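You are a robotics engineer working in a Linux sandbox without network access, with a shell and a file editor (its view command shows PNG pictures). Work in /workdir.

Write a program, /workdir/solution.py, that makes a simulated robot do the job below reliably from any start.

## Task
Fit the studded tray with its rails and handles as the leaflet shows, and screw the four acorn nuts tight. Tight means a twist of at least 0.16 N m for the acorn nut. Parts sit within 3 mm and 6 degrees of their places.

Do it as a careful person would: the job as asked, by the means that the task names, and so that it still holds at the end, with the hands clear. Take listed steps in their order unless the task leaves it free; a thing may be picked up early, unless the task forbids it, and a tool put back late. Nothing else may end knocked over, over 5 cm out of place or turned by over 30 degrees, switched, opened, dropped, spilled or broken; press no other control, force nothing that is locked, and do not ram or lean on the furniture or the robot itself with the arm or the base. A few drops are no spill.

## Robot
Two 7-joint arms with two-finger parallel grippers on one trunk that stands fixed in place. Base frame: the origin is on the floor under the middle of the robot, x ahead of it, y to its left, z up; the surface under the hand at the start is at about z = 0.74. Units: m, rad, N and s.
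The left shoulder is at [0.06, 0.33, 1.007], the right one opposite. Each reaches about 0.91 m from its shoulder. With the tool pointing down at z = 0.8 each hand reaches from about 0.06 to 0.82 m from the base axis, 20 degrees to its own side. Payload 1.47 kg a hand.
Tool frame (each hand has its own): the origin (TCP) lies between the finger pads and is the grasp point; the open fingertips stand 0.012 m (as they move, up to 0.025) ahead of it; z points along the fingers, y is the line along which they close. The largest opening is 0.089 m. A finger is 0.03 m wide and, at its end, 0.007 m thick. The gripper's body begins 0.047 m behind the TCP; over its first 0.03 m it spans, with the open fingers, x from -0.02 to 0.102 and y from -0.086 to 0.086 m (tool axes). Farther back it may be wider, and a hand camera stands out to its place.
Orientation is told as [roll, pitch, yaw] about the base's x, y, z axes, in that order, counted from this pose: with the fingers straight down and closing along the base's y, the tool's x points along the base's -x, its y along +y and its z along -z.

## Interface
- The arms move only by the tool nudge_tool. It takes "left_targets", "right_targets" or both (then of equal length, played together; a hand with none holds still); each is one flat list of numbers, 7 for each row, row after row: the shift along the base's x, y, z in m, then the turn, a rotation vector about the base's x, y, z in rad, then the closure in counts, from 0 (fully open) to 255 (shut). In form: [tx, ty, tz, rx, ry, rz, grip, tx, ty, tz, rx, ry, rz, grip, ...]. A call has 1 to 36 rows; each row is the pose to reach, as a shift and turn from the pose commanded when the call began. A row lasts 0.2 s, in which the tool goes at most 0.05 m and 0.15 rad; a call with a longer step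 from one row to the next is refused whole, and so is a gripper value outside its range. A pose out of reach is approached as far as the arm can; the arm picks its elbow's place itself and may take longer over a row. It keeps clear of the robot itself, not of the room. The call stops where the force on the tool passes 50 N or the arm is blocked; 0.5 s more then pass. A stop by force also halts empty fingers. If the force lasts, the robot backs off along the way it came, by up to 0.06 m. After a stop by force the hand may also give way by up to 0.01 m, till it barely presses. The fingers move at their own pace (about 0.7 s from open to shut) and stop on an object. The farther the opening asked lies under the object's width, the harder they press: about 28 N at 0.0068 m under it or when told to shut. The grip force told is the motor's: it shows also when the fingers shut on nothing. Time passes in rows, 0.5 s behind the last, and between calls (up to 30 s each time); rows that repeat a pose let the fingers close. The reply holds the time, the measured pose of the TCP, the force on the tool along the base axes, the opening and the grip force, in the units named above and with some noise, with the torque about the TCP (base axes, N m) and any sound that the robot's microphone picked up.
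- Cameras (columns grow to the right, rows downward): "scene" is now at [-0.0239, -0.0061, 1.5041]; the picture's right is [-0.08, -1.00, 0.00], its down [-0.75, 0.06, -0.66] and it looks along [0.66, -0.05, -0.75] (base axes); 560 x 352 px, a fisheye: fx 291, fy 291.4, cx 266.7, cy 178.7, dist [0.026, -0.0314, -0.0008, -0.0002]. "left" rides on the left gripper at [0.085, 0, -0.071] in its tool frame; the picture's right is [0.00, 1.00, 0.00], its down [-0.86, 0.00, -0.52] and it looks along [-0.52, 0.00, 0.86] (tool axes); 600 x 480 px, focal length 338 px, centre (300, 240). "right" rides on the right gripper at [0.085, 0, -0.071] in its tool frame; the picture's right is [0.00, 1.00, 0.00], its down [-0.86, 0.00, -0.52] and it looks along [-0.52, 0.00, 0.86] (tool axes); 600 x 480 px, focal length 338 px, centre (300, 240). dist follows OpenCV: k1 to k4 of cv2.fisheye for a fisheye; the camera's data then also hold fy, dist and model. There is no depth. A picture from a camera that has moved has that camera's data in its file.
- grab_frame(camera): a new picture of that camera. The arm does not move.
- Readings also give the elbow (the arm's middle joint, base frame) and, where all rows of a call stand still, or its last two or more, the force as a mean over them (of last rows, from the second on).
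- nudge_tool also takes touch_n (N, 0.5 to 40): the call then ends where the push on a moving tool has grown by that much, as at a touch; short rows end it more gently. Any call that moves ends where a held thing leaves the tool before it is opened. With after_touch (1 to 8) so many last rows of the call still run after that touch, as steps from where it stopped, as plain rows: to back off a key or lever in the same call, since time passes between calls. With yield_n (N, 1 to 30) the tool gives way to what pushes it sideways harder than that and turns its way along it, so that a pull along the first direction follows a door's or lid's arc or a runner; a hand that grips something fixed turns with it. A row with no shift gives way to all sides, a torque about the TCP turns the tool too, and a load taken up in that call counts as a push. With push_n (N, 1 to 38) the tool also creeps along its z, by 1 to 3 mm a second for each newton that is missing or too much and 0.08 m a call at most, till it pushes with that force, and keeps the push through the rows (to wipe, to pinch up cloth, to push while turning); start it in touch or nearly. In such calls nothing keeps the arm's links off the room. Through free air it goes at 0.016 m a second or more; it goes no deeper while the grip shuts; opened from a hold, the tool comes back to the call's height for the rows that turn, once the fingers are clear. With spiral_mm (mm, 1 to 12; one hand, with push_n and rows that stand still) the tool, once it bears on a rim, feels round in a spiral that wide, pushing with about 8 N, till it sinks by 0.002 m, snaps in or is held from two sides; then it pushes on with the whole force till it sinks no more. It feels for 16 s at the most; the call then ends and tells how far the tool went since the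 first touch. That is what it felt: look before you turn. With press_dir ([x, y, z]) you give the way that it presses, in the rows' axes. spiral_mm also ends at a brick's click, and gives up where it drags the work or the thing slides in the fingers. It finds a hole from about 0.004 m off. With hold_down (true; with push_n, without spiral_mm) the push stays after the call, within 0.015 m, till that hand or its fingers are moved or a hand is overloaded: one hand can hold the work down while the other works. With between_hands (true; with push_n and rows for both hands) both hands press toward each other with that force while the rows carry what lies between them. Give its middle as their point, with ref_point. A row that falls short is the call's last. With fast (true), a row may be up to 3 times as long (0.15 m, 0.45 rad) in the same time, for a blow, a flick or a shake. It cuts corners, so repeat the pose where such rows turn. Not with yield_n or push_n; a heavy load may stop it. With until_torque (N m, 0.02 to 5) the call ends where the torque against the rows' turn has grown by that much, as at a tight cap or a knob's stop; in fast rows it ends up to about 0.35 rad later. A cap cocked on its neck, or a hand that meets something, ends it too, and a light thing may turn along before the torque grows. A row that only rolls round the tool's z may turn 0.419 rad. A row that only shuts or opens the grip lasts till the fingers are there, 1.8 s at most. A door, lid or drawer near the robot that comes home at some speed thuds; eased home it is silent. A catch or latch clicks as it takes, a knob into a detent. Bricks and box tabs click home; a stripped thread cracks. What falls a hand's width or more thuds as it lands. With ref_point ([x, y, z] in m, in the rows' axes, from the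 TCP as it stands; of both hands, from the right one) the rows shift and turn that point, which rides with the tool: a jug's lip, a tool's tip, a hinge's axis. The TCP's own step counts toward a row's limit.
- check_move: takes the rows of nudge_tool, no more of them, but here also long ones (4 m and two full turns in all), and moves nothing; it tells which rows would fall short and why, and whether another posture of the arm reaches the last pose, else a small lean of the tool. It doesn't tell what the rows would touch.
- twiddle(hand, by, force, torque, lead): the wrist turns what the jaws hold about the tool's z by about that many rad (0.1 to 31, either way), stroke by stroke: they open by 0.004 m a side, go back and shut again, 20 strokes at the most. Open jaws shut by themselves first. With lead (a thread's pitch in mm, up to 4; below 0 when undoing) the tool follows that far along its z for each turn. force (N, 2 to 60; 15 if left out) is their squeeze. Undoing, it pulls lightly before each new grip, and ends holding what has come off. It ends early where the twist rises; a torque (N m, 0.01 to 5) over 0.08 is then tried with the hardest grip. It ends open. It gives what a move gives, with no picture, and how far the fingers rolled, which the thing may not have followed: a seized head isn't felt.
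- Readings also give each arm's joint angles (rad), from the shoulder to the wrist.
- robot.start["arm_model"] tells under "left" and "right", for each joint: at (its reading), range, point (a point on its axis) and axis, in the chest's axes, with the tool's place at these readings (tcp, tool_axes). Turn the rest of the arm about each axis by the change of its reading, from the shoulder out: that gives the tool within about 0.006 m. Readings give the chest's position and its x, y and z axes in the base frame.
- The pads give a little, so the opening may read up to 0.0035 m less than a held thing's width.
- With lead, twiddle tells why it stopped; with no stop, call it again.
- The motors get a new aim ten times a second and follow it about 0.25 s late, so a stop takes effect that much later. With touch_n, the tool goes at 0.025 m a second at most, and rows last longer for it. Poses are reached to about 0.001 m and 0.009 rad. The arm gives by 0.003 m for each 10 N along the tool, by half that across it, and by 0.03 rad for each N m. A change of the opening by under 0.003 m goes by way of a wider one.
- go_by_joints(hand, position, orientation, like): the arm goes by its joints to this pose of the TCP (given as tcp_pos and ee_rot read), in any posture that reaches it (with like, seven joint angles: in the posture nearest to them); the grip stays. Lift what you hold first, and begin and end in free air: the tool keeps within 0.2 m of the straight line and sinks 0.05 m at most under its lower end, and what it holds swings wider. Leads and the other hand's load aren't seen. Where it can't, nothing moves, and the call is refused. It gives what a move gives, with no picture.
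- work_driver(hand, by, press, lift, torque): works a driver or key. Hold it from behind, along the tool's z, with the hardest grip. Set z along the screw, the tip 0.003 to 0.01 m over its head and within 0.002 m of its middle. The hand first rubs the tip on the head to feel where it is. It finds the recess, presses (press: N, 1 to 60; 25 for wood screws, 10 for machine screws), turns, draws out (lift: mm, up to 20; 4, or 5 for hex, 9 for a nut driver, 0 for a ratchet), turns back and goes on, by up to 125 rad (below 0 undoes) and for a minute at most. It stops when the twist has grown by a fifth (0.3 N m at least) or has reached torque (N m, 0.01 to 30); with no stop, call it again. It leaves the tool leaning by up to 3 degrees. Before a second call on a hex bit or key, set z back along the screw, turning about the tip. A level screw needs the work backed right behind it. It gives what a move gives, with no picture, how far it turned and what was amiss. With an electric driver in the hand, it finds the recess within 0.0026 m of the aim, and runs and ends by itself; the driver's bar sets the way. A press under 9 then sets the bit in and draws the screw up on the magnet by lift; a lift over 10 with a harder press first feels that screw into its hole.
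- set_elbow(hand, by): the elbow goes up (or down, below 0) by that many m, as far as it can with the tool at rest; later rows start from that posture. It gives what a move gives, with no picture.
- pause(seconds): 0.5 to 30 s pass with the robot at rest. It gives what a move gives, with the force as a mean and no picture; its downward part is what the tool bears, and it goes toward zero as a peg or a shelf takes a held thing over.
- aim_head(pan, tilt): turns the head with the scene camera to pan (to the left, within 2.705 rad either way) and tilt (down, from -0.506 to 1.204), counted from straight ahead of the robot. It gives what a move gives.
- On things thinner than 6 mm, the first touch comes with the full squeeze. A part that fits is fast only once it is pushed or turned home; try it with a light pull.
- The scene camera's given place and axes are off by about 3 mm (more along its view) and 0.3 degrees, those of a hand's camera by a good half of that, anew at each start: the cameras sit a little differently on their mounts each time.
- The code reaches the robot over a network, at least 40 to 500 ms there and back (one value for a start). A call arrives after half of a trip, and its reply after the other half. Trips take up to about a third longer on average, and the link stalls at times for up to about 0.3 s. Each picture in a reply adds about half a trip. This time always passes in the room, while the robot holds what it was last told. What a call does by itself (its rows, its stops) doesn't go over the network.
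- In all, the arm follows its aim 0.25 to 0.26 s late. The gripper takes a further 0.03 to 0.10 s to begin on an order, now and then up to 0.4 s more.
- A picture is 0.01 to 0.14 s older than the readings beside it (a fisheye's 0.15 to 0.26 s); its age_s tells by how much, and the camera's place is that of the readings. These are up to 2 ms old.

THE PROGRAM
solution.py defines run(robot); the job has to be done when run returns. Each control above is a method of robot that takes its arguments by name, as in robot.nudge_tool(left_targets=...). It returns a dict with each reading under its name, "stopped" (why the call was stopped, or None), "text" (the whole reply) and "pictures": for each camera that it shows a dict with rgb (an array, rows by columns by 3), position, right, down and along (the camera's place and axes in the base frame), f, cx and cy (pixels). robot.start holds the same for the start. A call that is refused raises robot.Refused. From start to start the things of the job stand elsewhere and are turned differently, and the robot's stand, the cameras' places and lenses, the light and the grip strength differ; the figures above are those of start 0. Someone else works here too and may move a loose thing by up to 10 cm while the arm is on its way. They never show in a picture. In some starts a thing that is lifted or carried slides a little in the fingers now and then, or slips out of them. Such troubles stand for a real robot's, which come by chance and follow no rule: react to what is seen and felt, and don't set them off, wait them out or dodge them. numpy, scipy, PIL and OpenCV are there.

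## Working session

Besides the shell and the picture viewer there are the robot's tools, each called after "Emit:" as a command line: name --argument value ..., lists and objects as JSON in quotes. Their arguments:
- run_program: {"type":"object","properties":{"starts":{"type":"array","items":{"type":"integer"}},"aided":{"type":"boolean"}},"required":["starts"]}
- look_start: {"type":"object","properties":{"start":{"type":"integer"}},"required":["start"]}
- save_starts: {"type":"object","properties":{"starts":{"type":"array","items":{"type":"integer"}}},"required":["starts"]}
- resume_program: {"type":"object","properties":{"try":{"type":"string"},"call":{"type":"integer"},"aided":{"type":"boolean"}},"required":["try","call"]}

Start 0 reads:
clock: 0.0
left_tcp_pos: [0.4183, 0.1982, 1.0836]
left_ee_rot: [0.0, 0.0, 0.0]
left_contact_force: [-0.7, 0.2, 0.1]
left_wrist_torque: [0.03, 0.02, 0.0]
left_gripper_width: 0.089
left_grip_force: 0.0
left_joint angles: [0.661, -0.339, -0.253, 2.037, -0.084, 1.435, -2.709]
left_elbow: [0.0279, 0.3698, 1.2979]
right_tcp_pos: [0.4333, -0.1632, 1.0674]
right_ee_rot: [0.0, -0.002, 0.0]
right_contact_force: [-0.3, 0.0, -0.6]
right_wrist_torque: [0.0, 0.01, 0.0]
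right_gripper_width: 0.0889
right_grip_force: 0.1
right_joint angles: [1.484, -0.412, -0.871, 1.993, -0.316, 1.429, -2.44]
right_elbow: [0.0919, -0.4194, 1.2875]
chest position: [0.0, 0.0001, 1.0069]
chest axes: [[1.0, 0.0004, 0.0], [-0.0004, 1.0, 0.0], [0.0, 0.0, 1.0]]
head pan, tilt: [-0.077, 0.846]
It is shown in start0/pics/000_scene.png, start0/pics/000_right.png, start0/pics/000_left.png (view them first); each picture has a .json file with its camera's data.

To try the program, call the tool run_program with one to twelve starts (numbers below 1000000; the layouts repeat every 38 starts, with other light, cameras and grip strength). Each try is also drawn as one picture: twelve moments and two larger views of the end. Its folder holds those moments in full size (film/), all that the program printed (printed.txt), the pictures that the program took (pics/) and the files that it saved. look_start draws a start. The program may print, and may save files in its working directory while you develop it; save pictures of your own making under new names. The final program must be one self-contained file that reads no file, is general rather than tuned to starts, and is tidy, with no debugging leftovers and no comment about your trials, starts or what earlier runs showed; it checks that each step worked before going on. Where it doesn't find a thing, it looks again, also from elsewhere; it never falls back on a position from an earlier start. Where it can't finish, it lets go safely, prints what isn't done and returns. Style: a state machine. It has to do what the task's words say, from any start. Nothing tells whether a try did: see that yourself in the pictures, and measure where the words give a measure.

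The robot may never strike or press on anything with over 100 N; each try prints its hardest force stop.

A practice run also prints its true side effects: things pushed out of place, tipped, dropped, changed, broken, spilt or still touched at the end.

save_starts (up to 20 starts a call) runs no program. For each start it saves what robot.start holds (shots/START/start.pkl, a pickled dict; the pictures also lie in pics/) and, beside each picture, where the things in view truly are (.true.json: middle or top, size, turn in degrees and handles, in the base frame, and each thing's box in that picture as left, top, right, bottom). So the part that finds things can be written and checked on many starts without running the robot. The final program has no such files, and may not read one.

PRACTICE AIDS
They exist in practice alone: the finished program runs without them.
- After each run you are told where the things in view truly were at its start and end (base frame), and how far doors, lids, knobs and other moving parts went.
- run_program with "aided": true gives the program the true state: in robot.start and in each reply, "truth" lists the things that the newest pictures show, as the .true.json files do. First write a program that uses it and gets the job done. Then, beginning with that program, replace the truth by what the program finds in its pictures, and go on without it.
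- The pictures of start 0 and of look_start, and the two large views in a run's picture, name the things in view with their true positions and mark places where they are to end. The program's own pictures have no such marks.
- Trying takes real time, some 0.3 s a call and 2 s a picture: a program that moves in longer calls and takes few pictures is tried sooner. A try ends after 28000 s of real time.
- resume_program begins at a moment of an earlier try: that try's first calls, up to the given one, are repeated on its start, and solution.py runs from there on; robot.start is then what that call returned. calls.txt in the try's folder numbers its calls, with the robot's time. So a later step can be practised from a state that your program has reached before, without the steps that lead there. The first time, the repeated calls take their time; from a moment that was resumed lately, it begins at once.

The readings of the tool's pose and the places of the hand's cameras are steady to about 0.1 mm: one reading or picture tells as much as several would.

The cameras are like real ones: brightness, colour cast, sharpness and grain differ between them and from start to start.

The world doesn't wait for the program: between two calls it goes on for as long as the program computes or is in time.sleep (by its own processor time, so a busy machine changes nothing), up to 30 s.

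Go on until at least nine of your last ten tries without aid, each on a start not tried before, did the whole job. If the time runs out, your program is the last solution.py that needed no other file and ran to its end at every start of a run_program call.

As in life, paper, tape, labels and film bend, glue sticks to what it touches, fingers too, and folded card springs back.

```bash
cd /workdir; ls -laR . | head -50; cat start0/pics/*.json; nproc; free -g; python -V; pip list 2>/dev/null
```

```text
.:
total 16
drwxr-xr-x  4 agent agent 4096 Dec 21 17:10 .
drwxr-xr-x 22 root  root  4096 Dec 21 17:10 ..
drwxr-xr-x  2 agent agent 4096 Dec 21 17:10 pics
drwxr-xr-x  3 agent agent 4096 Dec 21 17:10 start0

./pics:
total 8
drwxr-xr-x 2 agent agent 4096 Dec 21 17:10 .
drwxr-xr-x 4 agent agent 4096 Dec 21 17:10 ..

./start0:
total 12
drwxr-xr-x 3 agent agent 4096 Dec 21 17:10 .
drwxr-xr-x 4 agent agent 4096 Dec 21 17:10 ..
drwxr-xr-x 2 agent agent 4096 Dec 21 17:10 pics

./start0/pics:
total 1104
drwxr-xr-x 2 agent agent   4096 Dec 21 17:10 .
drwxr-xr-x 3 agent agent   4096 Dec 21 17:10 ..
-rw-r--r-- 1 agent agent    197 Jan  1  1970 000_left.json
-rw-r--r-- 1 agent agent 411664 Jan  1  1970 000_left.png
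-rw-r--r-- 1 agent agent    195 Jan  1  1970 000_right.json
-rw-r--r-- 1 agent agent 402193 Jan  1  1970 000_right.png
-rw-r--r-- 1 agent agent    277 Jan  1  1970 000_scene.json
-rw-r--r-- 1 agent agent 287121 Jan  1  1970 000_scene.png
{"position": [0.3333, 0.1988, 1.1552], "right": [-0.0011, 1.0, -0.0008], "down": [0.8557, 0.0014, 0.5177], "along": [0.5177, -0.0001, -0.8557], "f": 337.5, "cx": 300.0, "cy": 240.0, "age_s": 0.041}{"position": [0.349, -0.1622, 1.1381], "right": [-0.0006, 1.0, -0.001], "down": [0.8549, 0.0011, 0.5188], "along": [0.5188, -0.0005, -0.8549], "f": 337.5, "cx": 300.0, "cy": 240.0, "age_s": 0.02}{"position": [-0.0239, -0.0061, 1.5041], "right": [-0.0769, -0.997, 0.0], "down": [-0.7469, 0.0576, -0.6625], "along": [0.6605, -0.0509, -0.7491], "f": 291.0, "cx": 266.7, "cy": 178.7, "fy": 291.4, "dist": [0.026, -0.0314, -0.0008, -0.0002], "model": "fisheye", "age_s": 0.218}2
               total        used        free      shared  buff/cache   available
Mem:               3           0           3           0           0           3
Swap:              0           0           0
Python 3.13.15
```

View /workdir/start0/pics/000_scene.png

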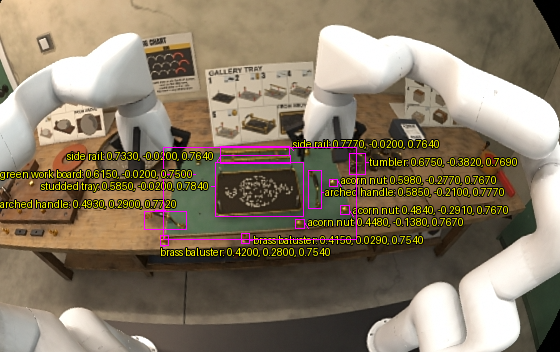

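View /workdir/start0/pics/000_right.png

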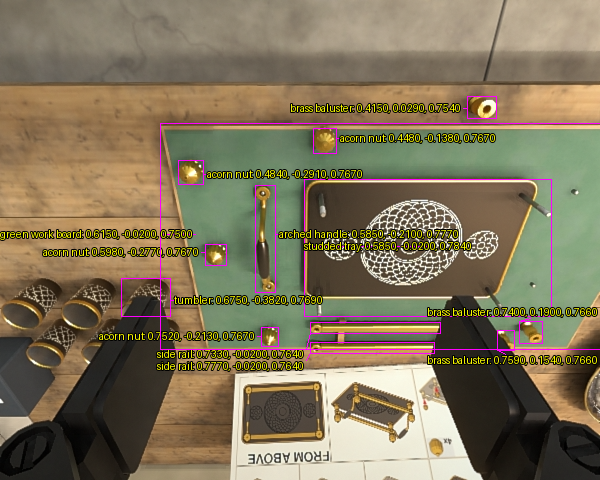

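View /workdir/start0/pics/000_left.png

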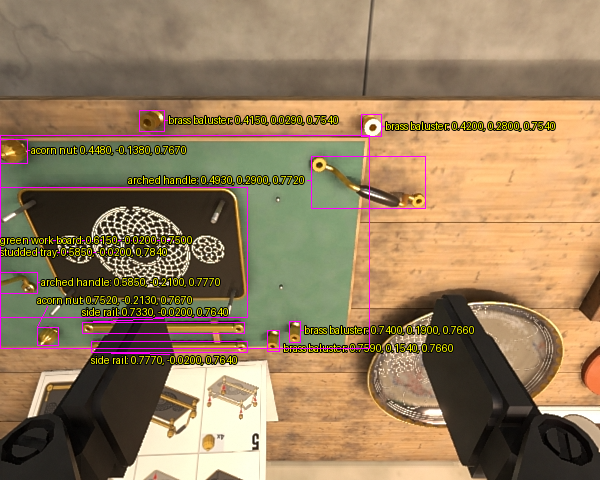

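Emit:
save_starts --starts '[0,1,2,3,4,5,6,7,8,9,10,11,12,13,14,15,16,17,18,19]'

```text
shots/0: start.pkl, pics/000_scene.true.json, pics/000_right.true.json, pics/000_left.true.json
shots/1: start.pkl, pics/000_scene.true.json, pics/000_right.true.json, pics/000_left.true.json
shots/2: start.pkl, pics/000_scene.true.json, pics/000_right.true.json, pics/000_left.true.json
shots/3: start.pkl, pics/000_scene.true.json, pics/000_right.true.json, pics/000_left.true.json
shots/4: start.pkl, pics/000_scene.true.json, pics/000_right.true.json, pics/000_left.true.json
shots/5: start.pkl, pics/000_scene.true.json, pics/000_right.true.json, pics/000_left.true.json
shots/6: start.pkl, pics/000_scene.true.json, pics/000_right.true.json, pics/000_left.true.json
shots/7: start.pkl, pics/000_scene.true.json, pics/000_right.true.json, pics/000_left.true.json
shots/8: start.pkl, pics/000_scene.true.json, pics/000_right.true.json, pics/000_left.true.json
shots/9: start.pkl, pics/000_scene.true.json, pics/000_right.true.json, pics/000_left.true.json
shots/10: start.pkl, pics/000_scene.true.json, pics/000_right.true.json, pics/000_left.true.json
shots/11: start.pkl, pics/000_scene.true.json, pics/000_right.true.json, pics/000_left.true.json
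shots/12: start.pkl, pics/000_scene.true.json, pics/000_right.true.json, pics/000_left.true.json
shots/13: start.pkl, pics/000_scene.true.json, pics/000_right.true.json, pics/000_left.true.json
shots/14: start.pkl, pics/000_scene.true.json, pics/000_right.true.json, pics/000_left.true.json
shots/15: start.pkl, pics/000_scene.true.json, pics/000_right.true.json, pics/000_left.true.json
shots/16: start.pkl, pics/000_scene.true.json, pics/000_right.true.json, pics/000_left.true.json
shots/17: start.pkl, pics/000_scene.true.json, pics/000_right.true.json, pics/000_left.true.json
shots/18: start.pkl, pics/000_scene.true.json, pics/000_right.true.json, pics/000_left.true.json
shots/19: start.pkl, pics/000_scene.true.json, pics/000_right.true.json, pics/000_left.true.json
```

```bash
cd /workdir; ls -R shots | head -30; cat shots/0/pics/*scene*.true.json; python -c "
import numpy, scipy, cv2, PIL; print(numpy.__version__, scipy.__version__, cv2.__version__, PIL.__version__)
import pickle
s=pickle.load(open('shots/0/start.pkl','rb'))
for k,v in s.items():
    if k!='pictures': print(k, repr(v))
for k,v in s['pictures'].items():
    print(k,{a:(b if a!='rgb' else b.shape) for a,b in v.items()})
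"
```

```text
shots:
0
1
10
11
12
13
14
15
16
17
18
19
2
3
4
5
6
7
8
9

shots/0:
pics
start.pkl

shots/0/pics:
000_left.json
000_left.png
000_left.true.json
{"time_s": 0.0, "things": [{"name": "studded tray", "centre": [0.585, -0.02, 0.784], "size": [0.274, 0.178, 0.064], "yaw": -90.0, "tilt": 0, "foot_top_z": [0.752, 0.816], "box": [215, 162, 303, 216]}, {"name": "brass baluster", "centre": [0.415, 0.029, 0.754], "size": [0.018, 0.018, 0.028], "yaw": 59.0, "tilt": 0, "foot_top_z": [0.74, 0.768], "box": [241, 233, 249, 243]}, {"name": "brass baluster", "centre": [0.74, 0.19, 0.766], "size": [0.018, 0.018, 0.028], "yaw": 104.0, "tilt": 0, "foot_top_z": [0.752, 0.78]}, {"name": "brass baluster", "centre": [0.759, 0.154, 0.766], "size": [0.018, 0.018, 0.028], "yaw": -145.0, "tilt": 0, "foot_top_z": [0.752, 0.78]}, {"name": "brass baluster", "centre": [0.42, 0.28, 0.754], "size": [0.018, 0.018, 0.028], "yaw": 98.0, "tilt": 0, "foot_top_z": [0.74, 0.768], "box": [160, 235, 168, 245]}, {"name": "side rail", "centre": [0.733, -0.02, 0.764], "size": [0.258, 0.018, 0.008], "yaw": -90.0, "tilt": 0, "foot_top_z": [0.76, 0.768], "box": [220, 155, 290, 163]}, {"name": "arched handle", "centre": [0.493, 0.29, 0.772], "size": [0.162, 0.018, 0.05], "yaw": 68.0, "tilt": 5, "foot_top_z": [0.74, 0.803], "box": [144, 211, 186, 229]}, {"name": "side rail", "centre": [0.777, -0.02, 0.764], "size": [0.258, 0.018, 0.008], "yaw": -90.0, "tilt": 0, "foot_top_z": [0.76, 0.768], "box": [220, 146, 289, 155]}, {"name": "arched handle", "centre": [0.585, -0.21, 0.777], "size": [0.162, 0.018, 0.05], "yaw": 0.0, "tilt": 0, "foot_top_z": [0.752, 0.802], "box": [308, 170, 321, 208]}, {"name": "acorn nut", "centre": [0.448, -0.138, 0.767], "size": [0.025, 0.025, 0.03], "yaw": 87.0, "tilt": 0, "foot_top_z":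 [0.752, 0.782], "box": [295, 219, 304, 228]}, {"name": "acorn nut", "centre": [0.752, -0.213, 0.767], "size": [0.025, 0.025, 0.03], "yaw": -120.0, "tilt": 0, "foot_top_z": [0.752, 0.782]}, {"name": "acorn nut", "centre": [0.484, -0.291, 0.767], "size": [0.025, 0.025, 0.03], "yaw": -94.0, "tilt": 0, "foot_top_z": [0.752, 0.782], "box": [340, 205, 349, 214]}, {"name": "acorn nut", "centre": [0.598, -0.277, 0.767], "size": [0.025, 0.025, 0.03], "yaw": -61.0, "tilt": 0, "foot_top_z": [0.752, 0.782], "box": [329, 179, 337, 186]}, {"name": "green work board", "centre": [0.615, -0.02, 0.75], "size": [0.6, 0.36, 0.02], "yaw": -90.0, "tilt": 0, "foot_top_z": [0.74, 0.76], "box": [163, 147, 356, 239]}, {"name": "tumbler", "centre": [0.675, -0.382, 0.769], "size": [0.049, 0.047, 0.058], "yaw": -90.0, "tilt": 0, "foot_top_z": [0.74, 0.798], "box": [349, 153, 365, 174]}]}2.3.5 1.16.1 4.12.0 12.3.0
stopped None
text 'clock: 0.0\nleft_tcp_pos: [0.4183, 0.1982, 1.0836]\nleft_ee_rot: [0.0, 0.0, 0.0]\nleft_contact_force: [-0.7, 0.2, 0.1]\nleft_wrist_torque: [0.03, 0.02, 0.0]\nleft_gripper_width: 0.089\nleft_grip_force: 0.0\nleft_joint angles: [0.661, -0.339, -0.253, 2.037, -0.084, 1.435, -2.709]\nleft_elbow: [0.0279, 0.3698, 1.2979]\nright_tcp_pos: [0.4333, -0.1632, 1.0674]\nright_ee_rot: [0.0, -0.002, 0.0]\nright_contact_force: [-0.3, 0.0, -0.6]\nright_wrist_torque: [0.0, 0.01, 0.0]\nright_gripper_width: 0.0889\nright_grip_force: 0.1\nright_joint angles: [1.484, -0.412, -0.871, 1.993, -0.316, 1.429, -2.44]\nright_elbow: [0.0919, -0.4194, 1.2875]\nchest position: [0.0, 0.0001, 1.0069]\nchest axes: [[1.0, 0.0004, 0.0], [-0.0004, 1.0, 0.0], [0.0, 0.0, 1.0]]\nhead pan, tilt: [-0.077, 0.846]'
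clock 0.0
left_tcp_pos [0.4183, 0.1982, 1.0836]
left_ee_rot [0.0, 0.0, 0.0]
left_contact_force [-0.7, 0.2, 0.1]
left_wrist_torque [0.03, 0.02, 0.0]
left_gripper_width 0.089
left_grip_force 0.0
left_joint angles [0.661, -0.339, -0.253, 2.037, -0.084, 1.435, -2.709]
left_elbow [0.0279, 0.3698, 1.2979]
right_tcp_pos [0.4333, -0.1632, 1.0674]
right_ee_rot [0.0, -0.002, 0.0]
right_contact_force [-0.3, 0.0, -0.6]
right_wrist_torque [0.0, 0.01, 0.0]
right_gripper_width 0.0889
right_grip_force 0.1
right_joint angles [1.484, -0.412, -0.871, 1.993, -0.316, 1.429, -2.44]
right_elbow [0.0919, -0.4194, 1.2875]
chest position [0.0, 0.0001, 1.0069]
chest axes [[1.0, 0.0004, 0.0], [-0.0004, 1.0, 0.0], [0.0, 0.0, 1.0]]
head pan, tilt [-0.077, 0.846]
arm_model {'left': {'at': [0.66131, -0.33912, -0.25377, 2.03628, -0.08447, 1.43484, -2.70823], 'range': [[-3.05433, 3.05433], [-2.02458, 2.05949], [-3.05433, 3.05433], [-0.05236, 3.15905], [-3.05433, 3.05433], [-1.65806, 3.10669], [-3.05433, 3.05433]], 'point': [[0.06, 0.33, 0.0], [0.06, 0.33, 0.0], [-0.0169, 0.3899, 0.2763], [0.029, 0.3708, 0.2932], [0.3493, 0.23, 0.3233], [0.3493, 0.23, 0.3233], [0.4183, 0.1981, 0.2263]], 'axis': [[0.0, 0.0, -1.0], [0.6142, 0.7892, 0.0], [0.2625, -0.2043, -0.9431], [0.4077, 0.9093, -0.0835], [-0.8993, 0.4157, 0.1356], [0.4196, 0.9077, 0.0], [0.0001, -0.0001, 1.0]], 'slides': [False, False, False, False, False, False, False], 'tcp': [0.4182, 0.1981, 0.0765], 'tool_axes': [[-1.0, -0.0003, 0.0001], [-0.0003, 1.0, 0.0001], [-0.0001, 0.0001, -1.0]]}, 'right': {'at': [1.48353, -0.41277, -0.87057, 1.99299, -0.3159, 1.42977, -2.43927], 'range': [[-3.05433, 3.05433], [-2.02458, 2.05949], [-3.05433, 3.05433], [-0.05236, 3.15905], [-3.05433, 3.05433], [-1.65806, 3.10669], [-3.05433, 3.05433]], 'point': [[0.06, -0.33,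 0.0], [0.06, -0.33, 0.0], [0.0498, -0.4471, 0.2684], [0.0925, -0.4197, 0.282], [0.3748, -0.2124, 0.3071], [0.3748, -0.2124, 0.3071], [0.4329, -0.1634, 0.2102]], 'axis': [[0.0, 0.0, 1.0], [-0.9962, 0.0872, 0.0], [-0.035, -0.3996, 0.916], [-0.5809, 0.754, 0.3067], [0.7561, 0.6393, -0.1396], [-0.6458, 0.7635, -0.001], [0.0013, -0.0002, -1.0]], 'slides': [False, False, False, False, False, False, False], 'tcp': [0.4331, -0.1634, 0.0604], 'tool_axes': [[-1.0, 0.0003, -0.0013], [0.0003, 1.0, -0.0002], [0.0013, -0.0002, -1.0]]}}
scene {'position': array([-0.0239, -0.0061,  1.5041]), 'right': array([-0.0769, -0.997 ,  0.    ]), 'down': array([-0.7469,  0.0576, -0.6625]), 'along': array([ 0.6605, -0.0509, -0.7491]), 'f': 291.0, 'cx': 266.7, 'cy': 178.7, 'fy': 291.4, 'dist': array([ 0.026 , -0.0314, -0.0008, -0.0002]), 'model': 'fisheye', 'age_s': 0.218, 'rgb': (352, 560, 3)}
right {'position': array([ 0.349 , -0.1622,  1.1381]), 'right': array([-6.e-04,  1.e+00, -1.e-03]), 'down': array([0.8549, 0.0011, 0.5188]), 'along': array([ 5.188e-01, -5.000e-04, -8.549e-01]), 'f': 337.5, 'cx': 300.0, 'cy': 240.0, 'age_s': 0.02, 'rgb': (480, 600, 3)}
left {'position': array([0.3333, 0.1988, 1.1552]), 'right': array([-1.1e-03,  1.0e+00, -8.0e-04]), 'down': array([0.8557, 0.0014, 0.5177]), 'along': array([ 5.177e-01, -1.000e-04, -8.557e-01]), 'f': 337.5, 'cx': 300.0, 'cy': 240.0, 'age_s': 0.041, 'rgb': (480, 600, 3)}
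```

Emit:
save_starts --starts '[20,21,22,23,24,25,26,27,28,29,30,31,32,33,34,35,36,37]'

```text
shots/20: start.pkl, pics/000_scene.true.json, pics/000_right.true.json, pics/000_left.true.json
shots/21: start.pkl, pics/000_scene.true.json, pics/000_right.true.json, pics/000_left.true.json
shots/22: start.pkl, pics/000_scene.true.json, pics/000_right.true.json, pics/000_left.true.json
shots/23: start.pkl, pics/000_scene.true.json, pics/000_right.true.json, pics/000_left.true.json
shots/24: start.pkl, pics/000_scene.true.json, pics/000_right.true.json, pics/000_left.true.json
shots/25: start.pkl, pics/000_scene.true.json, pics/000_right.true.json, pics/000_left.true.json
shots/26: start.pkl, pics/000_scene.true.json, pics/000_right.true.json, pics/000_left.true.json
shots/27: start.pkl, pics/000_scene.true.json, pics/000_right.true.json, pics/000_left.true.json
shots/28: start.pkl, pics/000_scene.true.json, pics/000_right.true.json, pics/000_left.true.json
shots/29: start.pkl, pics/000_scene.true.json, pics/000_right.true.json, pics/000_left.true.json
shots/30: start.pkl, pics/000_scene.true.json, pics/000_right.true.json, pics/000_left.true.json
shots/31: start.pkl, pics/000_scene.true.json, pics/000_right.true.json, pics/000_left.true.json
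shots/32: start.pkl, pics/000_scene.true.json, pics/000_right.true.json, pics/000_left.true.json
shots/33: start.pkl, pics/000_scene.true.json, pics/000_right.true.json, pics/000_left.true.json
shots/34: start.pkl, pics/000_scene.true.json, pics/000_right.true.json, pics/000_left.true.json
shots/35: start.pkl, pics/000_scene.true.json, pics/000_right.true.json, pics/000_left.true.json
shots/36: start.pkl, pics/000_scene.true.json, pics/000_right.true.json, pics/000_left.true.json
shots/37: start.pkl, pics/000_scene.true.json, pics/000_right.true.json, pics/000_left.true.json
```

```bash
cd /workdir; mkdir -p tmp; cat > tools.py <<'EOF'
import pickle, json, numpy as np, cv2
from PIL import Image
def load(i):
    return pickle.load(open(f'/workdir/shots/{i}/start.pkl','rb'))
def truth(i):
    out=[]
    for c in ['scene','left','right']:
        for t in json.load(open(f'/workdir/shots/{i}/pics/000_{c}.true.json'))['things']:
            if not any(t['name']==o['name'] and t['centre']==o['centre'] for o in out): out.append(t)
    return out
EOF
python -c "
from tools import *
s=load(0)
im=s['pictures']['scene']['rgb']
Image.fromarray(im[50:160,195:335]).resize((1400,1100),Image.LANCZOS).save('tmp/a.png')
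im=s['pictures']['right']['rgb']
Image.fromarray(im[::-1,::-1]).resize((1200,960),Image.LANCZOS).save('tmp/b.png')
"
```

```text
(no output)
```

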